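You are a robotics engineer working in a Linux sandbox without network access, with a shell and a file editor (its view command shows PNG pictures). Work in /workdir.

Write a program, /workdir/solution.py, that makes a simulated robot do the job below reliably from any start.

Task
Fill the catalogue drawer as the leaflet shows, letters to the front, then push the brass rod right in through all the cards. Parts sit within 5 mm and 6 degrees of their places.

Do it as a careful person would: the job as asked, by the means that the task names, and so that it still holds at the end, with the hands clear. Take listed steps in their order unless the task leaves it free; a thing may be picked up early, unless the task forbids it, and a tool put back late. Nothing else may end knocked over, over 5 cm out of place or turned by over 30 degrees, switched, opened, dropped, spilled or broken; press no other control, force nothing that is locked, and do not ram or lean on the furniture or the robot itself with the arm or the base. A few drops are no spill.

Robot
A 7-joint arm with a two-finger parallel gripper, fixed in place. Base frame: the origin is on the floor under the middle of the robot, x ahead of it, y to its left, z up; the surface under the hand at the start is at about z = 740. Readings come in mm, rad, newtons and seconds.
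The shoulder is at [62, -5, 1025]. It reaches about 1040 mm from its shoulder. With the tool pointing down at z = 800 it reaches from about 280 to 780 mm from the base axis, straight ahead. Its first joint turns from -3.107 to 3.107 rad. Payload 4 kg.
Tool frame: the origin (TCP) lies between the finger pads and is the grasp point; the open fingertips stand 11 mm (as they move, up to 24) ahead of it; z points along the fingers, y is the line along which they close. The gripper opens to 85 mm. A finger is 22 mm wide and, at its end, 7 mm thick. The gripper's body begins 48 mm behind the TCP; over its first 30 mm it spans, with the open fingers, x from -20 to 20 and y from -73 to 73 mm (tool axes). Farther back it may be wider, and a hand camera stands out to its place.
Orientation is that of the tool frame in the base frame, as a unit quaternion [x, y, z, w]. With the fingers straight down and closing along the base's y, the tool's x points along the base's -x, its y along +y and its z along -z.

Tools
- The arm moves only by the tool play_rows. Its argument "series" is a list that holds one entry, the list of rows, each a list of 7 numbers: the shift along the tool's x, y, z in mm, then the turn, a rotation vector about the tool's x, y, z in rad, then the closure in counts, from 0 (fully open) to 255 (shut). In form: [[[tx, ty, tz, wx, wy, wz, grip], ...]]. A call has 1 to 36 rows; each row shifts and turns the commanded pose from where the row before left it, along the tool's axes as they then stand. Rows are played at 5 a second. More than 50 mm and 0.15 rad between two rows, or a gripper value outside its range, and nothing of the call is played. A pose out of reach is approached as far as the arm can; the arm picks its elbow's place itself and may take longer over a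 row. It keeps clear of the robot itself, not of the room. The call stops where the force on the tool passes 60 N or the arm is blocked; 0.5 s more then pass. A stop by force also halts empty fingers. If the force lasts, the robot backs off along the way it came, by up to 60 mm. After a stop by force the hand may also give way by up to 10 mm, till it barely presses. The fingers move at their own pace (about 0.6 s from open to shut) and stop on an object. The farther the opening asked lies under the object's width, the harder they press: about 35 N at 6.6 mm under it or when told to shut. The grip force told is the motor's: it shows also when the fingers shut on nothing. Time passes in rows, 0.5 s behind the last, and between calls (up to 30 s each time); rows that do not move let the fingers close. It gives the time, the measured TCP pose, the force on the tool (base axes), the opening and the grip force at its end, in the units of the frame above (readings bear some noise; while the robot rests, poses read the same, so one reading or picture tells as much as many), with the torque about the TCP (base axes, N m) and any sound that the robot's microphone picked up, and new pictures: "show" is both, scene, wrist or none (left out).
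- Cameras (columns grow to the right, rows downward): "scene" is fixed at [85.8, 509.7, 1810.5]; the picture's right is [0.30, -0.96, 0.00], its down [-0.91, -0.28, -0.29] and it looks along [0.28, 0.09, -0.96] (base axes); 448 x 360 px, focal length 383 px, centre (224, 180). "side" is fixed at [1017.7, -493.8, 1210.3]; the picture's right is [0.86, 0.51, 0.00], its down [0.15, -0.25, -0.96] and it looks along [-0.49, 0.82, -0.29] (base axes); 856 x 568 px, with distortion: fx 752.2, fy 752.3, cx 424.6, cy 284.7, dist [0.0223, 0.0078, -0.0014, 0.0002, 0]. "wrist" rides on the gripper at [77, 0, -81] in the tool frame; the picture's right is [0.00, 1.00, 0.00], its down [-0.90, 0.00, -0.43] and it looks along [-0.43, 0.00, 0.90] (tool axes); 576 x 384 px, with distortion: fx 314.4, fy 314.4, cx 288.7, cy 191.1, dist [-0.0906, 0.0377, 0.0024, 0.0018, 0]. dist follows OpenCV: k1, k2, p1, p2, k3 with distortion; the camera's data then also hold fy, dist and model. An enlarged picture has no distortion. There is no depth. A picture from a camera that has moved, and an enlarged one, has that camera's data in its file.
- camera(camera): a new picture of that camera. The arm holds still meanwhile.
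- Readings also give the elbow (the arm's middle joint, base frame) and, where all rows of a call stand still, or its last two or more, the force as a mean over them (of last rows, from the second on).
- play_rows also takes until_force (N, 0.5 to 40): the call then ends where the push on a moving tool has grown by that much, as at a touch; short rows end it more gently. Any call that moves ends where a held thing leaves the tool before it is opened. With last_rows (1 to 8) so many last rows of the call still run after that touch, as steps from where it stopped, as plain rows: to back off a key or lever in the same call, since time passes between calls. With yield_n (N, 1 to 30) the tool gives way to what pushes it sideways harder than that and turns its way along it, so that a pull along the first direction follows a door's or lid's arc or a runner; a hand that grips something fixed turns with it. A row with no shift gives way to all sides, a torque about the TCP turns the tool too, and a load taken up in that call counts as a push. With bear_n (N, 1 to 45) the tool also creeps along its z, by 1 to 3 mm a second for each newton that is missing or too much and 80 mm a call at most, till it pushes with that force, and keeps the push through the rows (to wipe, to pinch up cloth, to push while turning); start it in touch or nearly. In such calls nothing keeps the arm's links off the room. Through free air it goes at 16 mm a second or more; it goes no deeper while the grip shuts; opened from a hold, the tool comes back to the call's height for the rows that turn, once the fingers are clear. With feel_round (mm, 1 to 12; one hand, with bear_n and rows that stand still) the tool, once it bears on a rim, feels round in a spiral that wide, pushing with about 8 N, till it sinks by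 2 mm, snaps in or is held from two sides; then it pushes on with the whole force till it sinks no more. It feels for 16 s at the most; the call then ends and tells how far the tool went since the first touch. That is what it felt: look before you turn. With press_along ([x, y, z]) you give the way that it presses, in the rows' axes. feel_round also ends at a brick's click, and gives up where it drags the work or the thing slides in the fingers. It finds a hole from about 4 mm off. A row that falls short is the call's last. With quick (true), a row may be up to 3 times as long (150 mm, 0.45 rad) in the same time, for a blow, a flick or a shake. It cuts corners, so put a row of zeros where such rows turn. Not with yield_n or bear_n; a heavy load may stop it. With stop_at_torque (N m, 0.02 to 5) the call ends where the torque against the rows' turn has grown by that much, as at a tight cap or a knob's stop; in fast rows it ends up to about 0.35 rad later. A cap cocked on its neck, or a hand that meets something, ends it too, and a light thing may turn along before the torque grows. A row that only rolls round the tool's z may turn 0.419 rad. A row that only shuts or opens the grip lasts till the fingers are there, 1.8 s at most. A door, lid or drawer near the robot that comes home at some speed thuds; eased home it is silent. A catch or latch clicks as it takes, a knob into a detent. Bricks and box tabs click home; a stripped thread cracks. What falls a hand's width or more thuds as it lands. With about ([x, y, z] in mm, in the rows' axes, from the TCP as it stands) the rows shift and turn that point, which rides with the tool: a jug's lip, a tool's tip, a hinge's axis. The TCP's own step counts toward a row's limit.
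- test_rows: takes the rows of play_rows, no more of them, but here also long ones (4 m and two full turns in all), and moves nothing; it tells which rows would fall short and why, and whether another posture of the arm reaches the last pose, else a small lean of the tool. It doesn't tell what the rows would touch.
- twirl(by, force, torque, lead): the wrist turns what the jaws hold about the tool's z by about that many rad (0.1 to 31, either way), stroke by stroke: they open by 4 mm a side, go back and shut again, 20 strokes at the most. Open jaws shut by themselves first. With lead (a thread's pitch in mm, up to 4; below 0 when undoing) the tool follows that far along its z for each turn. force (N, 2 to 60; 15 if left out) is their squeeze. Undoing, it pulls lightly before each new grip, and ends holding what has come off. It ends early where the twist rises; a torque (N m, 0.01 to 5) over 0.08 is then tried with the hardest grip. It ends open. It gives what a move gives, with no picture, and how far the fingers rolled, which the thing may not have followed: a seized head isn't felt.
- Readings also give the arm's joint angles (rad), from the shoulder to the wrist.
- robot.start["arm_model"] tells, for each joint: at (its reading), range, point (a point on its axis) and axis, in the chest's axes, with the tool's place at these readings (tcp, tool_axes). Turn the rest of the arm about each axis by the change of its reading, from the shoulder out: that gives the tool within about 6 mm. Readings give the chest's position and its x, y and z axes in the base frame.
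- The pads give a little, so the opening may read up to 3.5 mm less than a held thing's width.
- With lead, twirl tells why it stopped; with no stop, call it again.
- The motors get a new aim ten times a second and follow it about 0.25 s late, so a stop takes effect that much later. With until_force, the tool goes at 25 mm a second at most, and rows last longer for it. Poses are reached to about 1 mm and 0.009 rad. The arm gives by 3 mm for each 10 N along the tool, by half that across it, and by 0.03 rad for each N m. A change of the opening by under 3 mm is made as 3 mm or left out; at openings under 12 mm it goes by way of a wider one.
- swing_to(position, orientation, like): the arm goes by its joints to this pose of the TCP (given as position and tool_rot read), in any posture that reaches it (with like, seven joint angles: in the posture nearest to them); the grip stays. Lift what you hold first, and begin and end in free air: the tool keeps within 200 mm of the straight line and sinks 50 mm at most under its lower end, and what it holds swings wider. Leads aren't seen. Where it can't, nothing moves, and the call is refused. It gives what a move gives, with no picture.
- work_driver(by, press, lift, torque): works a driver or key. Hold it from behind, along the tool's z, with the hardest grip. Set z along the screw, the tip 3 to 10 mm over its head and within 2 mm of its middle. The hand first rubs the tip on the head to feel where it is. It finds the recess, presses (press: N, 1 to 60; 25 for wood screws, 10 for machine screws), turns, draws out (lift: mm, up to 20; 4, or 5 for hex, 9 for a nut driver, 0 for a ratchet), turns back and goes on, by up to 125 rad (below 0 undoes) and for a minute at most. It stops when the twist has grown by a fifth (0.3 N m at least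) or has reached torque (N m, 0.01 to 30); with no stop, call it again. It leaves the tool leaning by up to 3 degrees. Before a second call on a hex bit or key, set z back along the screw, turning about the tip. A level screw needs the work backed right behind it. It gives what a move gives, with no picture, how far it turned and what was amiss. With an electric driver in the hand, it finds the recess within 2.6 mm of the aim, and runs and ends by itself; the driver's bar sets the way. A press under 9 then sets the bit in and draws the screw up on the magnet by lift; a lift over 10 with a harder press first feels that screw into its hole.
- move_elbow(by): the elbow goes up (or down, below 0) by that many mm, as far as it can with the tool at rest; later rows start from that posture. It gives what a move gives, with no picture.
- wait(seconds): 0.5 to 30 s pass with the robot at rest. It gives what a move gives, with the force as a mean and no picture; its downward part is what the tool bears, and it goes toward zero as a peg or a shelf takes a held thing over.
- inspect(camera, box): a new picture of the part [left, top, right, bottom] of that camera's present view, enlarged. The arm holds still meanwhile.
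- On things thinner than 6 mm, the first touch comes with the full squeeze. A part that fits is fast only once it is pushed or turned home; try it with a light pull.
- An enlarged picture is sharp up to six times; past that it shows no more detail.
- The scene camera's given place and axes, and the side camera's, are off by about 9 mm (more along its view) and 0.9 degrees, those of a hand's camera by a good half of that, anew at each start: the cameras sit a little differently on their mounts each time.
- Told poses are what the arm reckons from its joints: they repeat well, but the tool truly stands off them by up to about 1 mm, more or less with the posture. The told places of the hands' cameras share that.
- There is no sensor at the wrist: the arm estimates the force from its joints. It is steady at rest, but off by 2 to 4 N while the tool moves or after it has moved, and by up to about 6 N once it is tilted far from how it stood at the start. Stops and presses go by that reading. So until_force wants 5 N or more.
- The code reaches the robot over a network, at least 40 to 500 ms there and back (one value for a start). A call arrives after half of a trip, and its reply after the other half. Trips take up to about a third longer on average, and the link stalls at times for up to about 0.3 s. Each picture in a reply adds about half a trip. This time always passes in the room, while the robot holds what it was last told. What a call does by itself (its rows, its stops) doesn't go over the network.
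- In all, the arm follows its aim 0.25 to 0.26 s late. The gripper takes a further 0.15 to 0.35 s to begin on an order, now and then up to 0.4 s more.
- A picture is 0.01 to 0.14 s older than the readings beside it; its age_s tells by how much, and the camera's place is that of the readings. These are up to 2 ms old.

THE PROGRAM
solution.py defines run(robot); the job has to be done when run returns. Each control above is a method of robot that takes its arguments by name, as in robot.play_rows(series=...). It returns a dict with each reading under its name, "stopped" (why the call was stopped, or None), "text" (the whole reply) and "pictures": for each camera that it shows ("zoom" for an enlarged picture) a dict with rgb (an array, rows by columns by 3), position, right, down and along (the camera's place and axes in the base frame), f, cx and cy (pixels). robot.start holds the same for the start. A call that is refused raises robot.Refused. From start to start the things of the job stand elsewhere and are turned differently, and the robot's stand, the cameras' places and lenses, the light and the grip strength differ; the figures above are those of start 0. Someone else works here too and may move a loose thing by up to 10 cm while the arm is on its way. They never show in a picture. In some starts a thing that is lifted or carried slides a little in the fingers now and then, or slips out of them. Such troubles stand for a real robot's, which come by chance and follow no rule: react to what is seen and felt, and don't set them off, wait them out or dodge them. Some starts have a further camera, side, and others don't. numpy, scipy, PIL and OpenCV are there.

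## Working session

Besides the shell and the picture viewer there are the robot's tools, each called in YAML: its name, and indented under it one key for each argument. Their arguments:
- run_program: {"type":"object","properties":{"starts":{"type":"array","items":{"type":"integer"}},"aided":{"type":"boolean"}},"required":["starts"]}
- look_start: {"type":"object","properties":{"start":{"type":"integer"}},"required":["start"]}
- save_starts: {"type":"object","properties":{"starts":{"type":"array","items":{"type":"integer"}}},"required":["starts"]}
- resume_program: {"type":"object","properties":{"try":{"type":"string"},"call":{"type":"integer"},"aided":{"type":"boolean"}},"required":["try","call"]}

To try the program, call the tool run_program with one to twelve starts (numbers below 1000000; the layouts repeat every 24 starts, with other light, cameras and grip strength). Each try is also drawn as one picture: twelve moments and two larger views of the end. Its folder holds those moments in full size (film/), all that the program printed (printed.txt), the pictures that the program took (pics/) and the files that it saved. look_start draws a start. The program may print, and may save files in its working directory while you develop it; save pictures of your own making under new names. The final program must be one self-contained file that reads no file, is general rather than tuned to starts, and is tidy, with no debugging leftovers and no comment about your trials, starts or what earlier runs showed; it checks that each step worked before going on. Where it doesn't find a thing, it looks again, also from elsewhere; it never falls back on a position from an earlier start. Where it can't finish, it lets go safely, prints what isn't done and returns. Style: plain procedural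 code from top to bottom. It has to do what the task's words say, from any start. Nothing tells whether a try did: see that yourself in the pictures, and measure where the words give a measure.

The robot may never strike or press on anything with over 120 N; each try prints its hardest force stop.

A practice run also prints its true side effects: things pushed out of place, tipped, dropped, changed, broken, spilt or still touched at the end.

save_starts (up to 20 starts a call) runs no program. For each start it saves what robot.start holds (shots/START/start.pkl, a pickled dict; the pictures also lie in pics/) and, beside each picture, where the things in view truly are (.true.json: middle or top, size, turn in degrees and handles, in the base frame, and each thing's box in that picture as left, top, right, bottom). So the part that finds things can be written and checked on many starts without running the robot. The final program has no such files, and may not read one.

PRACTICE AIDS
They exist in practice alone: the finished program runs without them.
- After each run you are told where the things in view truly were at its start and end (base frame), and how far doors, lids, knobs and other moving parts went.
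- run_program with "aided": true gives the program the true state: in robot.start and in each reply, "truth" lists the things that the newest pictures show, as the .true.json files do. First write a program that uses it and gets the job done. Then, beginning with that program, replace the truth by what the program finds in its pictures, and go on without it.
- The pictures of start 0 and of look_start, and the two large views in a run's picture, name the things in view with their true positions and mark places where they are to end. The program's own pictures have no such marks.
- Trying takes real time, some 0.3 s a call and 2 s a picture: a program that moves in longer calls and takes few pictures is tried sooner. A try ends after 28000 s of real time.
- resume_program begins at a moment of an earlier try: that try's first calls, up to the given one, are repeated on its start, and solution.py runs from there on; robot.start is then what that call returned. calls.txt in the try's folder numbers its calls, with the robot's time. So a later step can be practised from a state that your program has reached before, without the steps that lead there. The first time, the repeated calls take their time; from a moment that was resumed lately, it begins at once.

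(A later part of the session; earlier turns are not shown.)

```bash
cd /workdir && cat src/60_look.py
```

```text
# ---------------------------------------------------------------- looking

def look_at(robot, target, views, distance):
    """Pictures of a place; a view is a heading, counted from the way out from the robot, and a slant."""
    pictures = []
    for heading, slant in views:
        pose = overhead(viewpoint(target, azimuth(target) + heading, slant, distance))
        for _ in range(40):
            if "relief" not in table or spare_height(pose, body_points(85), table["relief"]) > 15:
                break
            pose = pose[0], pose[1] + 0.03 * (SHOULDER + 450 * turn("z", table["bearing"])[:, 0] - pose[1])
        travel(robot, pose, width=None if held else 85)
        pictures.append(snap(robot))
    return pictures


def survey(robot, views):
    """Pictures of the whole working area, which the fixed camera is aimed at."""
    pictures = []
    for side, far, heading, slant in views:
        target = np.r_[(SHOULDER + far * turn("z", table["bearing"] + side)[:, 0])[:2], TABLE]
        pictures += look_at(robot, target, [(heading, slant)], 495)
    return pictures


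def calibrate(robot):
    """Find the drawer, and from several views of it how the hand camera sits on its mount."""
    pictures = []
    for views in SURVEYS:
        pictures += survey(robot, views)
        found = glimpses(pictures, "drawer", {})
        if found and found[0][0] > 0.5:
            break
    else:
        raise Trouble("the drawer was not found")
    drawer = along_sight(found[0][3], found[0][1], TABLE)
    across = turn("z", azimuth(drawer[1]))
    for side, heading in ((1, 100), (-1, 260)):
        pictures += look_at(robot, drawer[1] + across @ [-70, 110 * side, 0], [(heading, 15)], 400)
    pictures += look_at(robot, drawer[1] + 40 * UP, [(180, 8)], 230)
    rows, places = [np.hstack([np.eye(3) / 8, np.zeros((3, 2))])], [np.zeros(3)]
    for picture in pictures:
        trial = {"drawer": drawer}
        shift_search([picture], "drawer", trial, 30)
        if merit([picture], "drawer", trial, LEVEL, (6, 4, 3, 2, 1.5, 1)) > 0.55:
            rows.append(np.hstack([eye(picture)[0], -np.eye(3)[:, :2]]) / 2)
            places.append((TABLE * UP - trial["drawer"][1]) / 2)
    if len(rows) > 2:
        solved = np.linalg.lstsq(np.vstack(rows), np.concatenate(places), rcond=None)[0]
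        mount[:3] += solved[:3]
        drawer = drawer[0], np.r_[solved[3:], TABLE]
    things["drawer"] = drawer
    if fit(pictures, things, {"drawer": RESTING}, (8, 6, 5, 4, 3, 2, 1.5, 1, 1), True)["drawer"][0] < 0.6:
        raise Trouble("the views of the drawer do not agree")
    log('calibrated', r1(mount[:3]), r1(mount[3:] * 1e3), len(rows))  #dbg
    return [{key: value for key, value in picture.items() if isinstance(key, str)} for picture in pictures]


def find_near(robot, name, place, distance):
    """Look for a thing round a place, from three sides. True if it is there."""
    target = np.r_[place[:2], TABLE + 30]
    pictures = look_at(robot, target, [(250, 10), (110, 10), (20, 30)], distance)
    for fallen in (False, True):
        found = candidates(pictures, name, things, fallen)
        log('  near', name, fallen, [(r1(w, 2), r1(p[1], 0), r1(bearing(p[0][:, 0]), 0)) for w, p in found[:3]])  #dbg
        if found and found[0][0] > (0.42 if name == "rod" else 0.5):
            things[name] = found[0][1]
            return True
    return False


def find(robot, name, pictures=()):
    """Look for a thing where it was last seen, then all over the table."""
    if name in things and find_near(robot, name, things.pop(name)[1], 330):
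        return
    for views in SURVEYS:
        pictures, tried = pictures or survey(robot, views), []
        for fallen in (False, True):
            found = candidates(pictures, name, things, fallen)
            log('  wide', name, fallen, [(r1(w, 2), r1(p[1], 0)) for w, p in found[:3]])  #dbg
            for worth, pose in found[:2]:
                if worth > (0.05 if name == "rod" else 0.33) and all(np.linalg.norm(pose[1] - place) > 60 for place in tried):
                    tried.append(pose[1])
                    if find_near(robot, name, pose[1], 290):
                        return
        pictures = ()
    raise Trouble(f"the {name} was not found")


def take_stock(robot):
    """Find the drawer, the packs and, if it shows, the follower, and chart the table."""
    pictures = calibrate(robot)
    for name in [*PACKS, "follower"]:
        found = candidates(pictures, name, things)
        log(' stock', name, [(r1(w, 2), r1(p[1], 0), r1(bearing(p[0][:, 0]), 0)) for w, p in found[:2]])  #dbg
        if found and found[0][0] > 0.58 and all(name == "follower" or worth < found[0][0] - 0.12 or same_place(pose, found[0][1])
                                                for worth, pose in found):
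            things[name] = found[0][1]
    fit(pictures, things, {name: RESTING for name in things}, (2, 1.5, 1, 1), True)
    chart_table(pictures)
    for name in PACKS:
        if name not in things:
            find(robot, name, pictures)
            chart_table(pictures)


def still_there(picture, name, scene):
    """Place a resting thing anew from one picture. True if it shows about where it was."""
    trials = [dict(scene), dict(scene)]
    shift_search([picture], name, trials[1])
    worths = [merit([picture], name, trial, RESTING, (3, 2, 1.5, 1, 1), 1) for trial in trials]
    log('  there', name, r1(worths, 2), arm['dbg'], rel(scene[name], trials[np.argmax(worths)][name]))  #dbg
    if max(worths) > 0.35:
        scene[name] = trials[int(worths[1] > worths[0] + 0.03)][name]
    return max(worths) > 0.35


def in_hand(picture, name):
    """Find out how far the held thing has sunk or turned between the pads. True if it shows."""
    pads = shifted(arm["pose"], z=8)
    down = local((pads[0], np.zeros(3)), -UP) * [1, 0, 1]
    down /= np.linalg.norm(down)
    before = chain(inverse(pads), chain(arm["pose"], held[name]))
    trials = [(0, 0, HELD_FAST, 0.08)] + [(sunk, turned, PINCHED, 0) for sunk in range(0, 26, 5)
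                                          for turned in (0, -7, 7, -14, 14, -22, 22)]
    best = -9, None
    for sunk, turned, play, bonus in trials:
        trial = {**things, name: chain(pads, chain((turn("y", turned), sunk * down), before))}
        if name == "follower" and arm["width"] < 25:
            play = play + BY_KNOB
        share, count = fit([picture], trial, {name: play}, (4, 3, 2, 1.5, 1, 0.7))[name]
        R, shift = chain(chain(inverse(pads), trial[name]), inverse(before))
        odd = np.linalg.norm(shift - max(0.0, shift @ down) * down)
        worth = share * count / (count + 12) + bonus - 0.004 * angle_between(np.eye(3), R) - 0.02 * odd
        if worth > best[0]:
            best = worth, trial[name]
    log('  in hand', name, r1(best[0], 2), rel(held[name], chain(inverse(arm["pose"]), best[1])))  #dbg
    if best[0] > 0.35:
        held[name], picture["carried"][name] = chain(inverse(arm["pose"]), best[1]), best[1]
    return best[0] > 0.35


def shaft_point(picture, pose, along):
    """A point of the rod's axis, from the shaft's place and width in an enlarged picture; None if it is unclear."""
    across = np.arange(-4.2, 4.21, 0.03)
    strip = lattice(across, along + np.linspace(-1.5, 1.5, 25), [0]).reshape(25, -1, 3)
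    pixels = project(picture, at(pose, strip))
    if pixels[..., 1].min() < 2 or pixels[..., 1].max() > len(picture["image"]) - 3:
        return None
    yellow = tints(colours_at(picture, pixels).mean(0)) @ [1, 0, -1]
    slope, across = yellow[4:] - yellow[:-4], across[2:-2]
    edges = []
    for way in (1, -1):
        rise, places = way * slope[::way], across[::way]
        peak = np.argmax(rise[:len(rise) * 2 // 5])
        foot = np.flatnonzero(rise[:peak] < rise[peak] / 2)
        if rise[peak] < 0.12 or not len(foot):
            return None
        edges.append(np.interp(rise[peak] / 2, rise[foot[-1]:foot[-1] + 2], places[foot[-1]:foot[-1] + 2]))
    origin = eye(picture)[1]
    return origin + (at(pose, [np.mean(edges), along, 0]) - origin) * 5.11 / np.ptp(edges)


def rod_in_hand(robot):
    """Find out how the held rod's free end lies; the camera sees it only from above."""
    pose, points = chain(arm["pose"], held["rod"]), []
    for middle in (48, 68, 88):
        picture = snap(robot, 6, at(pose, [0, middle, 0]))
        points += [shaft_point(picture, pose, along) for along in middle + np.arange(-9, 9.1, 3)]
    points = local(pose, np.reshape([point for point in points if point is not None], (-1, 3)))
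    log('  shaft', r1(points.T))  #dbg
    if len(points) < 8:
        return
    rise, height = theilslopes(points[:, 2], points[:, 1] - ROD_HALF, method="joint")[:2]
    drift, side = theilslopes(points[:, 0], points[:, 1] - ROD_HALF, method="joint")[:2]
    if abs(np.median(points[:, 2])) < 1.5:
        rise = height = 0.0
    R = turn("z", -np.degrees(drift)) @ turn("x", np.degrees(rise))
    log('  rod tip', r1([side, height]), r1(np.degrees([drift, rise])))  #dbg
    held["rod"] = chain(held["rod"], (R, [side, ROD_HALF, height] - ROD_HALF * R[:, 1]))
```

```bash
cd /workdir && cat src/70_job.py
```

```text
# ---------------------------------------------------------------- handling

def pick_up(robot, name, grip, opening, width):
    """Look at a thing on the way down to it, and take it. True if it is between the fingers."""
    if not travel(robot, overhead(shifted(chain(things[name], grip), z=-80)), width=opening):
        return False
    if not still_there(snap(robot), name, things):
        return False
    move(robot, raised(chain(things[name], grip), 45))
    if not still_there(snap(robot), name, things):
        return False
    goal = chain(things[name], grip)
    move(robot, raised(goal, 42))
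    if move(robot, goal, step=5, touch=12) and width - 4.5 < jaws(robot, SHUT) < width + 2.5:
        log('  took', name, arm['width'], rel(goal, arm['pose']))  #dbg
        held[name] = inverse(grip)
        del things[name]
        return True
    log('  NOT taken', name, arm['width'])  #dbg
    jaws(robot, opening)
    move(robot, raised(arm["aim"], 50), step=15)
    return False


def let_go(robot, opening):
    """Open the fingers, note where that leaves the held thing, and rise clear of it."""
    for name in list(held):
        things[name] = chain(arm["pose"], held.pop(name))
    jaws(robot, opening)
    move(robot, raised(arm["aim"], 45), step=15)


def carrying(name, pose):
    """The hand's pose that puts the held thing at this pose."""
    return chain(pose, inverse(held[name]))


def in_drawer(x, y, z, tilt=0.0):
    return chain(things["drawer"], (turn("y", tilt), np.array([x, y, z], float)))


def place_drawer(robot):
    """Turn and shift the empty drawer so that every later step has room and is within reach."""
    for _ in range(4):
        goal, margin = drawer_place()
        present = drawer_margins((things["drawer"][0][None], things["drawer"][1][None]))[0]
        log('drawer margins', r1(present), r1(margin), r1(radius(goal[1])))  #dbg
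        if present > min(margin, 16) - 7:
            return
        grip, (pivot, lift) = drawer_grip(goal), drawer_route(goal)
        log('drawer grip', r1(grip[1]), r1(grip[0][:, 2]), 'lift', lift)  #dbg
        planned = things["drawer"]
        if pick_up(robot, "drawer", grip, 35, 8):
            route = [chain(arm["aim"], held["drawer"]), (planned[0], pivot), (goal[0], pivot), goal]
            route = [carrying("drawer", raised(pose, lift)) for pose in route]
            if move(robot, *route, step=15, swing=5, about=held["drawer"][1]):
                move(robot, carrying("drawer", goal), step=5, touch=12)
            let_go(robot, 35)
        locate_drawer(robot)
    raise Trouble("the drawer could not be brought within reach")


def locate_drawer(robot):
    things["drawer"] = turn("z", bearing(things["drawer"][0][:, 0])), np.r_[things["drawer"][1][:2], TABLE]
    picture = look_at(robot, things["drawer"][1] + 40 * UP, [(180, -5)], 260)[0]
    if not still_there(picture, "drawer", things):
        find(robot, "drawer")


def set_down(robot, name, place, opening):
    """Put the held thing down on the table, to take it in another way. False if it has been dropped."""
    if holding():
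        place = place or place_aside(name, opening)
        travel(robot, carrying(name, raised(place, 45)))
    if holding():
        in_hand(snap(robot), name)
        move(robot, carrying(name, raised(place, 25)), step=10, touch=10)
        move(robot, carrying(name, raised(place, -1)), step=4, touch=8)
    kept = holding()
    log('  set down' if kept else 'ODD dropped', name, r1(arm['pose'][1]), arm['reply']['time'])  #dbg
    let_go(robot, opening)
    if kept:
        things[name] = place
    return kept


def aim_over_drawer(robot, name, y):
    """Hold the thing over its place, and find out how it and the drawer lie. False if it cannot go in like that."""
    for _ in range(3):
        if not travel(robot, carrying(name, in_drawer(0, y, PACK_HIGH + 45))) or not holding():
            return False
        picture = snap(robot)
        if not in_hand(picture, name) or carrying(name, things["drawer"])[0][2, 2] > -0.85:
            return False
        if still_there(picture, "drawer", things):
            overlay(picture, {**things, **picture['carried']}, name + '_hover', 1)  #dbg
            return True
        find(robot, "drawer")
    raise Trouble("the drawer cannot be made out under the hand")


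def lower_in(robot, name):
    """Lower the held thing into the drawer, one corner first, and let go. True if it went in."""
    place = place_in_drawer(name)[1][1]
    high, low = (place + 3.5, place + 0.3) if name == "follower" else (place + (18 if stowed else 36),) * 2
    tilt = 5.0
    dip = HALF_WIDE * np.sin(np.radians(tilt))
    for _ in range(3):
        if not aim_over_drawer(robot, name, high):
            break
        way = [in_drawer(-1.5, high, FLOOR + PACK_HIGH + 14, tilt), in_drawer(-1.5, high, RIM + dip + 14, tilt),
               in_drawer(-1.5, low, RIM + dip + 4, tilt), in_drawer(-1.5, low, RIM + dip - 4, tilt),
               in_drawer(1.2, low, RIM - dip + 3, tilt), in_drawer(1.0, low, RIM - dip - 3, tilt),
               in_drawer(0, low + 0.5, RIM - 20)]
        way = [carrying(name, pose) for pose in way]
        move(robot, way[0], step=15)
        move(robot, *way[1:], step=4, touch=10)
        for _ in range(3):
            if not holding() or not in_hand(snap(robot), name):
                break
            R, (_, _, height) = chain(inverse(things["drawer"]), chain(arm["pose"], held[name]))
            log('  lowered', name, height < RIM - 12, rel(things['drawer'], chain(arm['pose'], held[name])), r1(arm['force']))  #dbg
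            if height + HALF_WIDE * abs(R[2, 0]) > RIM - 10:
                break
            if move(robot, carrying(name, in_drawer(0, low + 0.5, FLOOR - 0.5)), step=4, touch=10) or height < FLOOR + 4:
                let_go(robot, 29 if name in PACKS else 32)
                things[name] = in_drawer(0, low, FLOOR)
                return True
        move(robot, raised(arm["aim"], 50), step=10)
    return False


def gap_before(robot, name):
    """Look into the drawer: how far the thing stands behind its place, or None if it does not stand there."""
    relative = chain(inverse(things["drawer"]), things[name])
    travel(robot, chain(things["drawer"], viewpoint(relative[1] + 60 * UP, -90, 22, 215)), width=50)
    picture = snap(robot)
    if not still_there(picture, "drawer", things):
        find(robot, "drawer")
        return None
    things[name] = chain(things["drawer"], relative)
    there = still_there(picture, name, things)
    overlay(picture, things, name + '_in', 1)  #dbg
    log('  stands', name, there, rel(chain(things['drawer'], place_in_drawer(name)), things[name]))  #dbg
    return local(things["drawer"], things[name][1])[1] - place_in_drawer(name)[1][1] if there else None


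def push_forward(robot, name, gap):
    """Slide a pack up to the one before it: low down, where there is room for that, so that it does not tip."""
    back = place_in_drawer(name)[1][1] + PACK_THICK / 2
    last = name == list(PACKS)[-1]

    def hand(face, lift=0.0):
        pose = grip_pose(hand_axes(0), (0, face + 12.5, FLOOR + 44), 0, 0) if last else push_pose(face, 10)
        return chain(things["drawer"], raised(pose, lift))

    travel(robot, hand(back + gap + 4, 90 - 40 * last), width=0 if last else 50)
    if move(robot, hand(back + gap + 4), step=5, touch=12):
        move(robot, hand(back - 1.5), step=3)
        move(robot, hand(back + 5), step=10)
    move(robot, raised(arm["aim"], 100), step=25)


def seat(robot, name):
    """Close the gap before a thing in the drawer. True if it stands in its place."""
    for _ in range(4):
        gap = gap_before(robot, name)
        if gap is None:
            return False
        if gap < 1.8 or name == "follower":
            origin = place_in_drawer(name)[1].repeat(2)
            SHAPES["drawer"]["boxes"] += [tuple(box + origin) for box in SHAPES[name]["boxes"]]
            stowed.append(name)
            del things[name]
            return True
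        push_forward(robot, name, gap)
        things[name] = chain(things["drawer"], place_in_drawer(name))
    raise Trouble(f"the {name} does not slide into its place")


def stow(robot, name):
    """Bring a pack or the follower to its place in the drawer."""
    if name not in things:
        find(robot, name)
    for _ in range(12):
        grip, opening, width, rest = choose_grip(name)
        if pick_up(robot, name, grip, opening, width):
            move(robot, raised(arm["aim"], 25), step=10)
            if rest or not lower_in(robot, name):
                if set_down(robot, name, rest, opening):
                    continue
            elif seat(robot, name):
                return
        find(robot, name)
    raise Trouble(f"the {name} could not be put in its place")


def resistance(before):
    """By how much the push back from the drawer has grown since the earlier reading."""
    return (before - arm["force"]) @ things["drawer"][0][:, 1]


def slide_back(robot):
    """Push the filled drawer away from the table's edge, so that the rod is handled over the table."""
    room = distance_from(relief_with(without("drawer")) > TABLE + 1)
    body = lattice(np.linspace(-75.5, 75.5, 9), [-40, 0, 50, BACK_OUT], [0])
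    R = hand_axes(-90, -10)

    def hand(far, lift=0.0):
        return chain(things["drawer"], (R, np.array([0, FRONT_OUT + far, 12 + lift]) - R @ [11, 0, tip_ahead(85)]))

    far = 0
    while (far < 200 and not table["free"][cell_of(at(things["drawer"], [0, far - 330, 0]))]
           and room[cell_of(at(things["drawer"], body + (far + 5) * BACK))].min() > 8
           and room[cell_of(at(things["drawer"], [[x, far + 130, 0] for x in (-70, 0, 70)]))].min() > 4):
        far += 5
    log('slide back', far)  #dbg
    if far > 15:
        travel(robot, hand(-12, 110), width=85)
        if move(robot, hand(-12, 30), step=20) and move(robot, hand(-12), step=5, touch=12):
            move(robot, hand(far), step=5, touch=15)
            move(robot, shifted(arm["aim"], x=-12), step=6)
        move(robot, raised(arm["aim"], 110), step=25)
        things["drawer"] = shifted(things["drawer"], y=far)
    locate_drawer(robot)


def start_rod(robot):
    """Lead the held rod's tip through the drawer's front and the first packs, and let go."""
    def hand(depth, lift=0.0):
        return carrying("rod", chain(things["drawer"], raised(rod_at(depth), lift)))

    for offset in (0, -2.5, 2.5, 0, -5, 5):
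        travel(robot, hand(25, 150))
        if not holding():
            break
        picture = snap(robot)
        if not still_there(picture, "drawer", things):
            find(robot, "drawer")
            continue
        overlay(picture, {**things, **picture['carried']}, 'rod_high', 1)  #dbg
        move(robot, hand(-14, 125), hand(-14, 12), step=20)
        if not holding():
            break
        rod_in_hand(robot)
        move(robot, hand(-14, offset), hand(-5, offset), step=5)
        free = arm["force"]
        move(robot, hand(11, offset), step=4, touch=12)
        log('  rod entry', offset, r1(resistance(free)))  #dbg
        if not holding():
            break
        if resistance(free) < 3:
            for depth in (30, 48, 66):
                move(robot, hand(depth, offset / 2), step=4, touch=12)
                log('  rod at', depth, r1(resistance(free)))  #dbg
            break
        move(robot, hand(-14, offset), step=8)
    let_go(robot, 28)


def rod_depth(robot, expected):
    """Look at the drawer's front: how far the rod is in, or None if it does not stick in the hole."""
    target = np.array([0, FRONT_OUT - min(60, ROD_HOME - expected), 30])
    travel(robot, chain(things["drawer"], viewpoint(target, -90, -12, 290)), width=85)
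    picture = snap(robot)
    if not still_there(picture, "drawer", things):
        locate_drawer(robot)
        return None
    scene = {**things, "rod": chain(things["drawer"], rod_at(expected))}
    slide_to_knob([picture], scene, np.arange(10, ROD_HOME + 3, 0.5) - expected)
    overlay(picture, scene, 'rod_in', 1)  #dbg
    depth = local(things["drawer"], scene["rod"][1])[1] + ROD_HALF - FRONT_OUT
    log('  rod depth', r1(depth), knob_contrast(picture, scene, [0]))  #dbg
    return depth if colour_error([picture], "rod", scene) < 4 else None


def push_rod(robot, depth):
    """Push the rod on by its knob until the drawer begins to slide along."""
    def hand(depth, lift=0.0):
        return chain(things["drawer"], raised(knob_push(depth), lift))

    travel(robot, hand(depth - 8, 110), width=0)
    move(robot, hand(depth - 8, 35), step=20)
    if move(robot, hand(depth - 8), step=5, touch=12):
        free = arm["force"]
        for depth in np.linspace(depth, ROD_HOME + 5, 2 + int((ROD_HOME - depth) / 25))[1:]:
            move(robot, hand(depth), step=4, touch=15)
            log('  rod pushed', r1(depth), r1(resistance(free)))  #dbg
            if resistance(free) > 3.5:
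                break
        move(robot, hand(depth - 15), step=10)
    move(robot, raised(arm["aim"], 110), step=25)


def thread_rod(robot):
    """Push the rod right in, through all the cards."""
    slide_back(robot)
    for _ in range(6):
        find(robot, "rod")
        if not pick_up(robot, "rod", rod_grip(things["rod"][1][2] < BOARD + 11), 26, 5):
            continue
        move(robot, raised(arm["aim"], 25), step=8)
        start_rod(robot)
        last_seen = things.pop("rod")
        depth = rod_depth(robot, 66)
        for _ in range(4):
            if depth is None:
                break
            push_rod(robot, depth)
            depth = rod_depth(robot, ROD_HOME)
            if depth is not None and depth > ROD_HOME - 3.5:
                return
        things["rod"] = last_seen
    raise Trouble("the rod could not be pushed home")


def give_up(robot):
    """Lower what the hand holds until it rests, let go and rise."""
    try:
        if held and holding():
            name = next(iter(held))
            above = extent(name, chain(arm["pose"], held[name]))[:, 2].min() - TABLE
            move(robot, raised(arm["aim"], -above), step=5, touch=8)
        let_go(robot, arm["width"] + 12)
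        move(robot, overhead(raised(arm["aim"], 40)))
    except robot.Refused as refusal:
        print("The hand could not be withdrawn:", refusal)


def run(robot):
    note(robot.start)
    wrist, fixed = robot.start["pictures"]["wrist"], robot.start["pictures"]["scene"]
    arm.update(grip=0.0, frame=wrist["rgb"].shape[1::-1], focal=wrist["f"])
    along = np.array(fixed["along"])
    table["bearing"] = azimuth(fixed["position"] + along * (TABLE - fixed["position"][2]) / along[2])
    try:
        take_stock(robot)
        place_drawer(robot)
        for name in [*PACKS, "follower"]:
            save_state(name)  #dbg
            stow(robot, name)
        save_state('rod')  #dbg
        thread_rod(robot)
        print("The drawer is filled and the rod is home.")
    except (Trouble, robot.Refused) as trouble:
        give_up(robot)
        print(f"Stopped: {trouble}. Not in place:", ", ".join(name for name in [*PACKS, "follower", "rod"]
                                                              if name not in stowed))
```

```bash
cd /workdir && cat dev/dbg.py dev/off.py dev/an.py mk mkr; N=40 python dev/an.py 023_start24 023_start30
```

```text
# ---- dev only
import pickle as _pk
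_N=[0]
def log(*a):
    s=f"[{len(_LOG)}] "+' '.join(map(str,a)); open('log.txt','a').write(s+'\n') if 'loadrun' not in globals() else print(s)
    if 'NOT' in s: print(s[:60])
def r1(x,n=1): return np.round(x,n).tolist()
def rel(a,b):
    R,p=chain(inverse(a),b); return r1(p),r1(np.degrees(Rotation.from_matrix(R).as_rotvec()))
def overlay(pic,scene,tag,k=1.5):
    im=cv2.resize(np.clip(pic['image'],0,255).astype(np.uint8),None,fx=k,fy=k,interpolation=cv2.INTER_CUBIC)
    for n in scene:
        P,_,_=outline(n,scene[n],eye(pic)[1]); P=P[visible(pic,P,scene)]
        for u in project(pic,P): cv2.circle(im,tuple(int(v) for v in (u+.5)*k),1,(0,255,255),-1)
    _N[0]+=1; cv2.imwrite(f'ov{_N[0]:03d}_{tag}.png',im[:,:,::-1])
def flat_pose(x,y,z,yaw): return turn("z",yaw),np.array([x,y,z],float)
def truth_of(reply):
    out={}
    for t in reply.get('truth',[]):
        n=t['name']; c=np.array(t['centre'])
        n={'catalogue drawer':'drawer','follower block':'follower','brass rod':'rod'}.get(n,n.replace(' card pack',''))
        if n in PACKS or n=='drawer' or (n=='follower' and t['tilt']==0):
            out[n]=flat_pose(c[0],c[1],t['foot_top_z'][0],t['yaw'])
    return out
def side(robot,P,z,cam='side'):
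    c=robot.start['pictures'].get(cam) or robot.camera(camera=cam)['pictures'][cam]; H,W=c['rgb'].shape[:2]
    d=np.array(P)-c['position']; u=c['cx']+c['f']*(d@c['right'])/(d@c['along']); v=c['cy']+c['f']*(d@c['down'])/(d@c['along'])
    u=np.clip(u,W/2/z,W-W/2/z); v=np.clip(v,H/2/z,H-H/2/z)
    return robot.inspect(camera=cam,box=[float(x) for x in(u-W/2/z,v-H/2/z,u+W/2/z,v+H/2/z)])
_LOG=[]
_snap0=snap
def snap(robot,*a,**k):
    class W:
        def inspect(s,**kk): r=robot.inspect(**kk); s.truth=r.get('truth'); return r
    w=W(); p=_snap0(w,*a,**k); q=dict(p); q['truth']=w.truth; q['stowed']=list(stowed); q['time']=arm['reply']['time']; q['image']=np.clip(p['image']+.5,0,255).astype(np.uint8); q['things']=dict(things); q['mount']=mount.copy()
    import sys; q['by']=sys._getframe(1).f_code.co_name
    _LOG.append(1); _pk.dump(q,open(f'snap{len(_LOG):03d}.pkl','wb')); return p
def swivel(reply):
    w=at(arm['pose'],[0,0,-WRIST_BACK])-SHOULDER; e=np.array(reply['elbow'])-SHOULDER; u=w/np.linalg.norm(w); e=e-u*(e@u); up=UP-u*u[2]
    return round(float(np.degrees(np.arctan2(np.cross(up,e)@u,up@e))))
_note0=note; _CALLS=[0]; _TRACE=[]
def note(reply):
    _note0(reply); _TRACE.append(f"{reply['time']:.1f} sw {swivel(reply)} st {stretch(arm['pose']):.0f} q {r1(reply['joint angles'],2)} p {r1(arm['pose'][1],0)} w {reply['width']} F {r1(arm['force'])} {reply['stopped'] or ''} {reply.get('sound') or ''}")
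    open('trace.txt','a').write(_TRACE[-1]+'\n'); arm['reply']={k:v for k,v in reply.items() if k not in('pictures','truth')}; return reply
def save_state(tag):
    _pk.dump(dict(things=things,mount=mount,table=table,stowed=stowed,boxes=SHAPES['drawer']['boxes'],arm=arm,held=held),open(f'state_{tag}.pkl','wb')); log('STATE',tag,'time',arm['reply']['time'])
def load_state(robot,blob):
    import base64,zlib
    s=_pk.loads(zlib.decompress(base64.b64decode(blob))); things.update(s['things']); mount[:]=s['mount']; table.update(s['table']); stowed[:]=s['stowed']; SHAPES['drawer']['boxes']=s['boxes']; arm.update(s['arm']); held.update(s['held'])
import glob,pickle,sys,os
import numpy as np
_src=''.join(open(f).read() for f in sorted(glob.glob('/workdir/src/*.py')))
exec(_src)
_d=open('/workdir/dev/dbg.py').read(); exec(_d[:_d.index('_LOG=[]')])
def loadrun(r):
    out=[]
    for f in sorted(glob.glob(glob.glob(f'/workdir/runs/{r}*')[0]+'/snap*.pkl')):
        p=pickle.load(open(f,'rb')); p['image']=p['image'].astype(np.float32); p.setdefault('carried',{}); out.append(p)
    return out
def drawn(pic,scene,k=1.0):
    im=cv2.resize(np.clip(pic['image'],0,255).astype(np.uint8),None,fx=k,fy=k,interpolation=cv2.INTER_CUBIC)
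    for n in scene:
        P,_,_=outline(n,scene[n],eye(pic)[1]); P=P[visible(pic,P,scene)]
        for u in project(pic,P): cv2.circle(im,tuple(int(v) for v in (u+.5)*k),1,(0,255,255),-1)
    return im
def sheet(ims,cols,f='/workdir/pics/a.png'):
    H=max(i.shape[0] for i in ims);W=max(i.shape[1] for i in ims); M=np.zeros((-(-len(ims)//cols)*H,cols*W,3),np.uint8)
    for k,i in enumerate(ims): M[k//cols*H:k//cols*H+i.shape[0],k%cols*W:k%cols*W+i.shape[1]]=np.clip(i,0,255)
    cv2.imwrite(f,M[:,:,::-1])
def rect(pic,pose,o,u,v,U,V,k=4,grid=10,gain=1):
    a,b=np.meshgrid(np.arange(U[0],U[1],1/k)+.5/k,np.arange(V[1],V[0],-1/k)-.5/k)
    P=at(pose,np.array(o)+a[...,None]*np.array(u)+b[...,None]*np.array(v))
    im=np.clip(colours_at(pic,project(pic,P))*gain,0,255).astype(np.uint8).copy()
    for x in range(int(np.ceil(U[0]/grid))*grid,int(U[1]),grid):
        for y in range(int(np.ceil(V[0]/grid))*grid,int(V[1]),grid):
            cv2.circle(im,(int((x-U[0])*k),int((V[1]-y)*k)),1 if x and y else 2,(0,255,255),-1)
    return im
def loadstart(s):
    r=f"{'013' if s<12 else '014'}_start{s}"; d=f'/workdir/runs/{r}'
    out=[]
    for f in sorted(glob.glob(d+'/snap*.pkl')):
        p=pickle.load(open(f,'rb')); p['image']=p['image'].astype(np.float32); p.setdefault('carried',{}); out.append(p)
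    return out,pickle.load(open(d+'/truth.pkl','rb'))
def true_scene(T,s=None):
    out=truth_of({'truth':T.values()}); r=T['brass rod']; out['rod']=flat_pose(*r['centre'],r['yaw'])
    f=T['follower block']
    if f['tilt']:
        R=turn('z',f['yaw'])@turn('x',90 if s in (17,21) else -90); out['follower']=(R,np.array(f['centre'])-50*R[:,2])
    return out
_LOG=[]
def plot(x,ys,lo,hi,W=520,H=300):
    im=np.full((H,W,3),255,np.uint8); X=lambda v:(np.array(v)-x[0])/(x[-1]-x[0])*(W-1); Y=lambda v:(hi-np.array(v))/(hi-lo)*(H-1)
    for g in range(int(np.ceil(x[0])),int(x[-1])+1): cv2.line(im,(int(X(g)),0),(int(X(g)),H),(220,220,220))
    for y,c in ys: cv2.polylines(im,[np.int32(np.c_[X(x),Y(y)])],False,c)
    cv2.putText(im,f'{lo}..{hi}',(3,12),0,.4,(0,0,0)); return im
_BOX0=list(SHAPES['drawer']['boxes'])
def restore(p):
    mount[:]=p['mount']; things.clear(); things.update(p['things']); stowed[:]=p['stowed']; held.clear()
    for n,q in p['carried'].items(): held[n]=chain(inverse(p['tool']),q)
    arm['pose']=arm['aim']=p['tool']; arm['width']=p['width']
    SHAPES['drawer']['boxes']=_BOX0+[tuple(b+place_in_drawer(n)[1].repeat(2)) for n in stowed if n!='rod' for b in SHAPES[n]['boxes']]
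import sys,re,glob,ast
for pat in sys.argv[1:]:
  for d in sorted(glob.glob(f'/workdir/runs/{pat}*')):
    print('==',d.split('/')[-1]); n=0
    for l in open(d+'/log.txt'):
        l=l.rstrip(); t=l.split(); k=t[1]; show=False
        if k=='in':
            w=float(t[4]); s,r=ast.literal_eval(l[l.index('(['):]); show=w<.42 or max(map(abs,s))>3.5 or max(map(abs,r))>3
        elif k=='there':
            w=max(ast.literal_eval(l[l.index('[',2):l.index(']',8)+1])); s,r=ast.literal_eval(l[l.rindex('(['):]); show=w<.45 or max(map(abs,s))>7
        elif k=='lowered': show=t[3]=='False'
        elif k in('near','wide','NOT','swing'): show=True; l=l[:120]
        elif k=='move': show=True; l=re.sub(r'stopped in row (\d+): (.{30}).*?\(\[',r'row \1 \2 ([',l)[:130]
        elif k=='grip': show='rest None' not in l or float(t[t.index('lean')+1])>25
        elif k=='stock': show=(ast.literal_eval(l[l.index('[',2):]) or [(0,)])[0][0]<.6; l=l[:110]
        elif k=='rod' and t[2] in('entry','at'): show=abs(float(t[-1]))>2.9
        elif k=='rod' and t[2]=='depth': show=not(60<float(t[3])<70 or float(t[3])>185.5)
        elif k=='rod' and t[2]=='tip': show=max(map(abs,ast.literal_eval(l[l.index('[',2):l.index(']',8)+1])))>1.6
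        elif k=='ODD': show=True
        if show and n<int(__import__('os').environ.get('N',14)): print(' ',re.sub(r'\s+',' ',l).replace('.0,',',').replace('.0]',']')); n+=1
#!/bin/bash
cd /workdir
if [ $# -eq 0 ]; then cat src/*.py | grep -v '#dbg$' > solution.py; else cat src/*.py "$@" > solution.py; fi
python -m py_compile solution.py
#!/bin/bash
# ./mkr RUN TAG devfile : embeds runs/RUN*/state_TAG.pkl as STATE
cd /workdir
python - <<P
import glob,zlib,base64
b=open(glob.glob('runs/$1*/state_$2.pkl')[0],'rb').read()
open('dev/_state.py','w').write('STATE='+repr(base64.b64encode(zlib.compress(b,9)))+'\n')
P
./mk dev/dbg.py dev/_state.py $3
== 023_start24
  [8] stock red [(0.5, [590, 355, 752], -41.0), (0.11, [591, 356, 752], 139.0)]
  [8] stock yellow [(0.59, [206, 616, 752], -47.0), (0.15, [262, 668, 752], 133.0)]
  [8] wide red False [(0.55, [590, 355, 752]), (0.13, [591, 356, 752]), (-0.23, [641, 310, 752])]
  [11] near red False [(0.68, [590, 355, 752], -41.0), (0.38, [591, 356, 752], 139.0), (-0.04, [600, 346.0
  [13] move short None ([83.2, 59.1, 0.3], [0.7, 0.8, 95.8]) [0.2, 0, -3.7] [0.95, 1.4, 0.41, 0.02, -0.4, 1.7, -1.9]
  [13] move short None ([1.8, 3.8, 15.4], [0.2, -0.1, -0.4]) [0.8, 0.3, 0.9] [0.95, 1.36, 0.64, 0.03, -0.63, 1.74, -1.89]
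  [15] there drawer [0.38, 0.38] (0.55, 151, 1.9) ([0.3, 3.5, -0], [0, 0, 0.3])
  [16] move short None ([122.3, -14.6, -43.6], [24.3, 6.3, 71.7]) [0.3, 1.2, -0.7] [0.88, 1.42, 0.06, 0.02, -0.32, 1.7, -1.43]
  [16] move short None ([2.9, 4.2, 15.2], [0.1, 0.1, 0]) [1.4, 0.1, 1.5] [0.89, 1.38, 0.26, 0.03, -0.51, 1.73, -1.44]
== 023_start30
  [58] wide rod False [(0.58, [567, 192, 768]), (0.26, [-152, 765, 768]), (0.08, [547, 162, 768])]
  [61] near rod False [(0.36, [568, 192, 768], -33.0), (0.17, [562, 197, 768], -29.0), (0.09, [466, 31, 
  [61] near rod True [(0.36, [568, 192, 768], -33.0), (0.17, [562, 197, 768], -29.0), (0.09, [466, 31, 7
  [62] swing NOT possible it found no way there; nothing moved [112.4, 61.2, 0, 23.7, 15.1, 91.3, -75.9]
  [64] near rod False [(-0.33, [-164, 811, 746], 129.0), (-0.35, [-179, 773, 746], 138.0), (-0.35, [-136, 
  [64] near rod True [(-0.33, [-164, 811, 746], 129.0), (-0.35, [-179, 773, 746], 138.0), (-0.35, [-136, 8
  [64] wide rod True [(0.58, [567, 192, 768]), (0.26, [-152, 765, 768]), (0.08, [547, 162, 768])]
  [67] wide rod False [(0.47, [566, 193, 768]), (0.27, [497, 867, 768]), (0.26, [478, 854, 768])]
  [70] near rod False [(0.65, [566, 194, 768], -34.0), (0.1, [468, 30, 768], 152.0), (0.1, [456, 38, 768
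  [76] rod tip [1.8, 34.6] [3.8, 155.8]
  [76] move short row 17 the force on the tool passed i ([74.3, 2.2, 66.9], [-4.8, 98.2, 0.2]) [-0.1, 2.7, 6] [0.68, 1.08, -0.4
  [76] move short row 3 the force on the tool changed ([86.3, 2.8, 80.1], [-4.4, 96.6, 0.4]) [2.3, 1.6, 0.4] [0.68, 1.1, -0.44, 
  [76] move short row 3 the force on the tool changed ([95.4, 3.1, 90.4], [-4.2, 94.9, 0.3]) [1, 1.2, 0.9] [0.68, 1.12, -0.44,
  [76] move short row 3 the force on the tool changed ([90.7, 3.5, 103.5], [-3.8, 88.6, -0.1]) [1.7, 1.4, 0.1] [0.68, 1.14, -0.4
  [76] move short row 3 the force on the tool changed ([77.7, 2.5, 114.9], [-3.2, 80.3, 0.1]) [0.9, -0.5, 4.5] [0.68, 1.17, -0.4
  [76] swing NOT possible it found no way there; nothing moved [111.3, 9.9, 0, 133.2, 54.4, 48.3, -126.7]
  [77] there drawer [0.23, 0.8] (0.97, 108, 1) ([-1.1, 27.6, -0], [0, 0, 0.1])
  [77] rod depth 27.5 [0.09574497]
  [80] near rod False [(-0.22, [361, 138, 757], -117.0), (-0.27, [334, 169, 768], -119.0), (-0.32, [24, 43
  [80] near rod True [(-0.22, [361, 138, 757], -117.0), (-0.27, [334, 169, 768], -119.0), (-0.32, [24, 434
  [85] wide rod False [(-0.15, [733, 527, 768]), (-0.18, [769, 501, 745]), (-0.18, [709, 562, 768])]
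  [85] wide rod True [(-0.15, [733, 527, 768]), (-0.18, [769, 501, 745]), (-0.18, [709, 562, 768])]
  [88] wide rod False [(0.28, [479, 855, 768]), (0.26, [500, 874, 757]), (0.23, [514, 880, 758])]
  [91] near rod False [(0.29, [693, 920, 745], 20.0), (0.28, [631, 866, 745], 95.0), (0.2, [703, 744, 76
  [91] near rod True [(0.29, [693, 920, 745], 20.0), (0.28, [631, 866, 745], 95.0), (0.2, [703, 744, 768
  [91] wide rod True [(0.28, [479, 855, 768]), (0.26, [500, 874, 757]), (0.23, [514, 880, 758])]
  [94] wide rod False [(0.27, [-148, 773, 768]), (0.27, [-149, 771, 768]), (0.1, [-133, 786, 768])]
  [95] swing NOT possible it found no way there; nothing moved [111.9, 60.7, 0, 24.8, 15.1, 90.8, -76]
  [97] near rod False [(-0.27, [-175, 801, 746], 129.0), (-0.28, [-160, 819, 745], 127.0), (-0.3, [-36, 92
  [97] near rod True [(-0.27, [-175, 801, 746], 129.0), (-0.28, [-160, 819, 745], 127.0), (-0.3, [-36, 920
  [97] wide rod True [(0.27, [-148, 773, 768]), (0.27, [-149, 771, 768]), (0.1, [-133, 786, 768])]
```

```bash
cd /workdir && grep -n -A3 "shaft" runs/023_start30/log.txt | cut -c1-900; N=30 python dev/an.py 023_start33 023_start38 023_start37
```

```text
134:[76]   shaft [[-2.1, -2.3, -2.4, -2.5, -2.5, 0.9, 0.9, 0.9, 0.9, 0.9], [45.5, 51.5, 58.0, 64.8, 71.9, 85.0, 88.0, 91.0, 94.1, 97.1], [-124.5, -130.1, -134.1, -136.9, -137.7, -0.3, -0.4, -0.5, -0.5, -0.6]]
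135-[76]   rod tip [1.8, 34.6] [3.8, 155.8]
136-[76]    move short stopped in row 17: the force on the tool passed its limit at 82 N (the readings are from after the stop); the commanded pose is now the measured one ([74.3, 2.2, 66.9], [-4.8, 98.2, 0.2]) [-0.1, 2.7, 6.0] [0.68, 1.08, -0.45, 1.25, -0.05, 1.58, -0.55]
137-[76]    move short stopped in row 3: the force on the tool changed by as much as was asked; the commanded pose now lies on the row's line, as far along as the tool got ([86.3, 2.8, 80.1], [-4.4, 96.6, 0.4]) [2.3, 1.6, 0.4] [0.68, 1.1, -0.44, 1.21, -0.06, 1.63, -0.56]
== 023_start33
  [0] swing NOT possible it found no way there; nothing moved [86.4, 5.8, 0, 89.2, -0.2, 85.5, 159.6]
  [10] move short row 3 the force on the tool changed ([0.1, 0.5, -10.5], [0.1, 0.1, -0.2]) [-1.1, -0.4, -0.9] [1.08, 0.87, 0.09
  [47] grip follower cost 3.5 18.1 inf open 85.0 lean 40.0 rest ([-122, 686, 802], [1, 0, 0])
  [47] swing NOT possible it found no way there; nothing moved [119.7, 24.7, 0, 112.3, 68.6, 26.1, -98.7]
  [49] move short None ([-34.3, 0.1, -63.8], [0.1, 4.3, -61.4]) [-1.1, -0.6, -1.4] [1.43, 1.72, -2.27, 1.76, 2.57, 2.05, -3.06]
  [49] swing NOT possible it found no way there; nothing moved [109.1, 27.3, 0, 96.3, 61.8, 16.5, 106.7]
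  [49] move short None ([-83.7, -0.5, -102.9], [-0.3, 4.1, -61.8]) [-1.3, -0.3, -2.2] [1.42, 1.57, -2.29, 1.67, 2.44, 2.05, -3.06
  [50] in hand follower 0.68 ([-0.4, 3.5, -0.5], [0, 0.1, 3.7])
  [50] move short None ([-90.4, -1, -118.9], [1.4, 0.3, -61.3]) [-1.2, -0.4, -1.7] [1.42, 1.58, -2.29, 1.68, 2.44, 2.04, -3.06]
  [50] move short None ([-86.6, -19, -107.4], [0.8, 0.4, -48.7]) [-1.1, -1.3, -1.6] [1.42, 1.6, -2.31, 1.67, 2.47, 2.05, -3.06]
  [50] grip follower cost 1.9 7.4 inf open 58.0 lean 40.0 rest ([-79, 665, 740], [0, 0, 1])
  [51] there follower [-0.33, -0.33] (0.02, 1, 4.7) ([-0, -0.4, 1.9], [-0.2, 0, -0])
  [52] swing NOT possible it found no way there; nothing moved [111.3, 57.9, 0, 23.8, 15.1, 94.5, -74.6]
  [54] near follower False [(0.82, [63, 899, 755], 165.0), (0.41, [45, 831, 755], -15.0), (0.06, [15, 578.
== 023_start38
  [10] there drawer [0.15, -0.26] (0.32, 63, 7.6) ([-0.8, 0.8, -0], [-0, 0, -0.1])
  [11] there drawer [-0.59, -0.62] (0.21, 75, 11.4) ([-0.4, -0.5, 0], [0, -0, -1.2])
  [14] near drawer False [(0.71, [445, 455, 740], 116.0), (0.26, [430, 448, 740], -64.0), (0.13, [460, 463
  [33] move short row 6 the force on the tool changed ([-0.6, -0.3, -5.5], [-0.2, 0.2, 0]) [1.7, 1, 1.1] [0.89, 0.81, 0.03, 
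  [34] in hand green 0.73 ([1.4, 0.3, -4.7], [-0, -1, -0])
  [54] grip follower cost 3.6 18.2 inf open 85.0 lean 45.0 rest ([-18, 766, 802], [0.7, -0.7, 0])
  [54] swing NOT possible it found no way there; nothing moved [109.2, 64.9, 0, 33.3, 45.5, 81.7, -93.3]
  [57] grip follower cost 1.8 8.0 inf open 58.0 lean 40.0 rest ([62, 740, 740], [0, 0, 1])
  [71] wide rod False [(0.61, [692, 236, 768]), (0.11, [604, 77, 768]), (0.1, [704, 223, 768])]
  [74] near rod False [(0.52, [692, 235, 768], -43.0), (0.2, [559, 96, 768], 135.0), (0.17, [685, 238, 7
  [80] rod tip [1, -108.7] [0, -9.6]
  [81] rod depth 71.5 [0.44414653]
  [82] there drawer [0.35, 0.8] (0.94, 149, 1) ([-0.3, 11.2, -0], [0, 0, -0.3])
  [82] rod depth 155.0 [0.48022559]
  [83] there drawer [0.45, 0.82] (0.96, 149, 1) ([-0.3, 17, -0], [0, 0, 0.2])
  [83] rod depth 156.5 [0.44780345]
  [84] there drawer [0.34, 0.79] (0.94, 124, 1) ([0.4, 17.6, -0], [0, -0, 0.4])
  [84] rod depth 156.0 [0.49535406]
  [85] there drawer [0.4, 0.79] (0.94, 124, 1) ([-0.2, 16.2, -0], [0, 0, 0.9])
  [85] rod depth 156.5 [0.46187024]
  [88] near rod False [(0.23, [518, 533, 757], -40.0), (0.2, [531, 520, 757], -51.0), (0.16, [547, 494, 
  [88] near rod True [(0.23, [518, 533, 757], -40.0), (0.2, [531, 520, 757], -51.0), (0.16, [547, 494, 7
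  [93] wide rod False [(0.32, [520, 529, 757]), (0.26, [530, 519, 757]), (0.25, [545, 495, 757])]
  [96] near rod False [(0.17, [513, 541, 745], -36.0), (0.08, [501, 548, 745], -28.0), (0.06, [544, 502,
  [96] near rod True [(0.17, [513, 541, 745], -36.0), (0.08, [501, 548, 745], -28.0), (0.06, [544, 502, 
  [96] wide rod True [(0.32, [520, 529, 757]), (0.26, [530, 519, 757]), (0.25, [545, 495, 757])]
  [99] wide rod False [(0.25, [527, 521, 745]), (0.19, [518, 529, 745]), (0.15, [553, 482, 745])]
  [102] near rod False [(0.19, [509, 543, 745], -33.0), (0.17, [521, 533, 745], -42.0), (0.14, [544, 500.0
  [102] near rod True [(0.19, [509, 543, 745], -33.0), (0.17, [521, 533, 745], -42.0), (0.14, [544, 500,
  [102] wide rod True [(0.25, [527, 521, 745]), (0.19, [518, 529, 745]), (0.15, [553, 482, 745])]
== 023_start37
  [31] move short row 2 the held thing left the tool; ([230.1, -11.1, 20.2], [-0.1, 0, -4.1]) [0.6, -2.7, 0.8] [1.3, 0.99, -0.
  [31] ODD dropped blue [235.6, 641.5, 910] 328.5
  [34] near blue False [(0.69, [236, 641, 752], -47.0), (0.38, [237, 642, 752], 133.0), (-0.03, [222, 657.
  [42] move short row 4 the held thing left the tool; ([-183, -105.8, -20.7], [0.3, 0, -4]) [0.7, -2.6, 0.1] [0.58, 0.47, 
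  [42] ODD dropped pink [440.6, 275.2, 954.9] 447.8
  [45] near pink False [(0.69, [440, 261, 752], -46.0), (0.41, [441, 261, 752], 134.0), (-0.05, [425, 276.
  [54] in hand grey 0.59 ([13.7, 0.4, -6.1], [0, -12.7, -0])
  [54] move short row 20 the force on the tool changed ([-3.2, 0.8, -10.2], [-0.1, 1.9, -0.4]) [0.3, -0.2, -1.8] [0.73, 0.87, -0
  [55] lowered grey False ([0, 60.2, 39.6], [0.2, 4.7, 0.4]) [0.3, -0.2, -1.8]
  [56] move short row 20 the force on the tool changed ([-3.6, -0.2, -10.7], [-0.1, 1.5, 0.1]) [0.8, -1.8, -2.8] [0.75, 0.86, -0
  [57] in hand grey 0.66 ([-21, -0.1, -3.5], [-0, 16.3, -0])
  [72] wide rod False [(0.62, [614, 250, 768]), (0.16, [837, 550, 768]), (0.14, [629, 234, 757])]
  [75] near rod False [(0.52, [611, 246, 757], -46.0), (0.15, [608, 255, 768], -41.0), (0.13, [475, 247,
  [81] rod tip [0.5, 19.9] [-0.1, 2.7]
  [81] rod at 48 5.2
  [82] there drawer [0.07, 0.2] (0.35, 41, 1) ([0.2, 25.1, 0], [-0, 0, 6.1])
  [83] there drawer [0.04, 0.22] (0.42, 27, 1) ([-1.3, 5.5, 0], [0, 0, 6.4])
  [86] near drawer False [(0.62, [501, 568, 740], -45.0), (-0.01, [513, 580, 740], -45.0), (-0.06, [492, 3
  [89] near rod False [(0.54, [349, 435, 745], -52.0), (0.17, [400, 475, 745], -51.0), (0.12, [255, 284,
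  [95] rod tip [0.7, 16] [0.1, 3.1]
```

```bash
cd /workdir && for d in runs/02[0-3]*; do echo == $d; grep -h -A1 "  shaft" $d/log.txt | python -c "
import sys,ast,numpy as np
for l in sys.stdin:
    if 'shaft' in l:
        a=np.array(ast.literal_eval(l[l.index('[['):])); print(l[:5],'y',a[1].round().astype(int).tolist() if a.size else None); print('     z',a[2].tolist() if a.size else None); print('     x',a[0].tolist() if a.size else None)
    elif 'tip' in l: print(l.rstrip())
"; done
```

```text
== runs/020_start25
[57]  y [40, 42, 45, 48, 51, 54, 57, 62, 65, 68, 71, 74, 77, 88, 91, 94, 97]
     z [1.3, 1.2, 1.0, 1.2, 1.3, 1.0, 1.4, 1.9, 1.4, 1.0, 1.2, 1.2, 1.2, 0.7, 0.7, 0.5, 0.4]
     x [1.1, 1.1, 1.1, 1.1, 1.1, 1.1, 1.1, 1.0, 1.0, 1.1, 1.1, 1.1, 1.1, 1.1, 1.1, 1.1, 1.1]
[57]   rod tip [1.1, 0.0] [0.0, 0.0]
== runs/020_start26
== runs/020_start27
[63]  y [40, 43, 46, 48, 51, 59, 62, 65, 68, 79, 82, 85]
     z [2.0, 2.2, 2.0, 1.9, 1.7, 1.5, 1.3, 1.3, 1.1, 0.8, 0.7, 0.7]
     x [-0.0, 0.0, 0.0, 0.0, 0.0, 0.2, 0.2, 0.2, 0.2, 0.3, 0.3, 0.3]
[63]   rod tip [0.5, 0.0] [0.4, 0.0]
== runs/020_start28
== runs/021_start26
== runs/022_start24
== runs/022_start29
[61]  y [39, 42, 45, 48, 51, 54, 57, 59, 62, 65, 68, 71, 74, 77, 82, 85, 88, 91, 94, 97]
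     z [0.7, 0.7, 0.8, 0.7, 0.4, 0.4, 0.3, 0.3, 0.6, 0.2, 0.1, 0.5, 0.1, -0.6, -0.9, -1.0, -0.9, -1.0, -1.1, -1.5]
     x [0.8, 0.9, 0.9, 0.9, 0.9, 0.9, 0.9, 0.8, 0.8, 0.8, 0.8, 0.8, 0.8, 0.7, 0.7, 0.7, 0.7, 0.7, 0.7, 0.7]
[61]   rod tip [0.7, 0.0] [-0.1, 0.0]
== runs/022_start30
== runs/022_start31
[62]  y [40, 42, 45, 48, 51, 54, 59, 62, 65, 68, 71, 74, 79, 82, 85, 88, 91, 94]
     z [1.5, 1.8, 1.6, 1.6, 1.7, 1.6, 1.7, 1.9, 1.3, 1.6, 1.0, 0.9, 0.5, 0.4, 0.5, 0.4, 0.2, -0.1]
     x [0.8, 0.8, 0.8, 0.8, 0.8, 0.8, 0.7, 0.7, 0.7, 0.7, 0.7, 0.7, 0.6, 0.6, 0.6, 0.6, 0.6, 0.6]
[62]   rod tip [0.5, 0.0] [-0.3, 0.0]
== runs/022_start32
[59]  y [39, 42, 45, 48, 51, 54, 59, 62, 65, 68, 71, 74, 79, 82, 85, 88, 91, 94]
     z [0.4, 0.9, 1.1, 1.2, 1.1, 0.9, 1.6, 1.6, 0.1, 0.0, -0.0, -0.3, -0.5, -0.8, -0.7, -0.4, -0.6, -0.6]
     x [0.2, 0.2, 0.2, 0.2, 0.2, 0.2, 0.4, 0.4, 0.4, 0.4, 0.4, 0.5, 0.5, 0.5, 0.5, 0.5, 0.5, 0.5]
[59]   rod tip [0.6, 0.0] [0.2, 0.0]
== runs/022_start33
== runs/023_start24
== runs/023_start30
[76]  y [46, 52, 58, 65, 72, 85, 88, 91, 94, 97]
     z [-124.5, -130.1, -134.1, -136.9, -137.7, -0.3, -0.4, -0.5, -0.5, -0.6]
     x [-2.1, -2.3, -2.4, -2.5, -2.5, 0.9, 0.9, 0.9, 0.9, 0.9]
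[76]   rod tip [1.8, 34.6] [3.8, 155.8]
== runs/023_start33
== runs/023_start34
[67]  y [39, 42, 45, 48, 51, 54, 59, 62, 65, 68, 71, 74, 82, 85, 88, 91, 94]
     z [-0.0, 0.6, -0.1, 0.5, 1.6, 2.2, 1.3, 1.4, 0.3, -0.5, -0.2, 0.1, -0.7, -0.6, -0.6, -0.2, -0.6]
     x [0.3, 0.4, 0.4, 0.4, 0.4, 0.5, 0.4, 0.4, 0.3, 0.3, 0.3, 0.3, 0.2, 0.2, 0.2, 0.2, 0.2]
[67]   rod tip [0.2, 0.0] [-0.2, 0.0]
== runs/023_start35
[73]  y [39, 42, 45, 48, 51, 59, 62, 65, 68, 79, 82, 85, 88]
     z [0.1, -0.0, -0.1, -0.3, -0.3, -0.7, -0.7, -0.8, -0.9, -1.0, -1.3, -1.2, -1.3]
     x [0.4, 0.3, 0.3, 0.3, 0.3, 0.2, 0.2, 0.2, 0.2, 0.2, 0.2, 0.2, 0.2]
[73]   rod tip [0.1, 0.0] [-0.2, 0.0]
== runs/023_start36
[67]  y [42, 45, 48, 51, 54, 57, 65, 68, 71, 74, 77, 85, 88, 91, 94, 97]
     z [0.1, -0.1, 0.2, 0.2, -0.2, -0.3, -0.8, -0.9, -0.7, -0.6, -1.2, -1.2, -1.5, -1.4, -1.3, -1.2]
     x [1.2, 1.2, 1.2, 1.2, 1.2, 1.2, 1.1, 1.1, 1.1, 1.1, 1.1, 1.0, 1.0, 1.0, 1.0, 1.0]
[67]   rod tip [0.9, 0.0] [-0.3, 0.0]
== runs/023_start37
[81]  y [48, 50, 52, 55, 58, 60, 64, 67, 69, 72, 74, 77, 84, 86, 89, 91, 94]
     z [17.7, 17.9, 17.2, 17.3, 17.4, 17.2, 17.3, 17.4, 17.2, 17.4, 17.6, 17.8, 18.8, 18.9, 19.1, 19.4, 19.6]
     x [0.6, 0.6, 0.6, 0.6, 0.6, 0.6, 0.6, 0.6, 0.6, 0.6, 0.6, 0.6, 0.5, 0.5, 0.5, 0.5, 0.5]
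[81]   rod tip [0.5, 19.9] [-0.1, 2.7]
[95]  y [45, 48, 50, 53, 56, 59, 62, 63, 66, 68, 71, 74, 76, 83, 86, 88, 91, 94]
     z [12.9, 12.4, 12.5, 12.6, 13.4, 13.8, 13.7, 13.5, 13.7, 13.6, 13.5, 13.9, 14.0, 14.9, 14.7, 15.0, 15.2, 15.2]
     x [0.6, 0.6, 0.6, 0.6, 0.6, 0.6, 0.6, 0.7, 0.7, 0.7, 0.7, 0.7, 0.7, 0.7, 0.6, 0.6, 0.6, 0.6]
[95]   rod tip [0.7, 16.0] [0.1, 3.1]
== runs/023_start38
[80]  y [62, 68, 74, 90, 97, 103, 109, 115]
     z [-99.8, -100.5, -102.6, -111.2, -111.6, -110.5, -109.1, -107.4]
     x [1.0, 1.0, 1.0, 0.9, 0.9, 1.0, 1.0, 1.0]
[80]   rod tip [1.0, -108.7] [0.0, -9.6]grep: runs/021_start26/log.txt: No such file or directory
```

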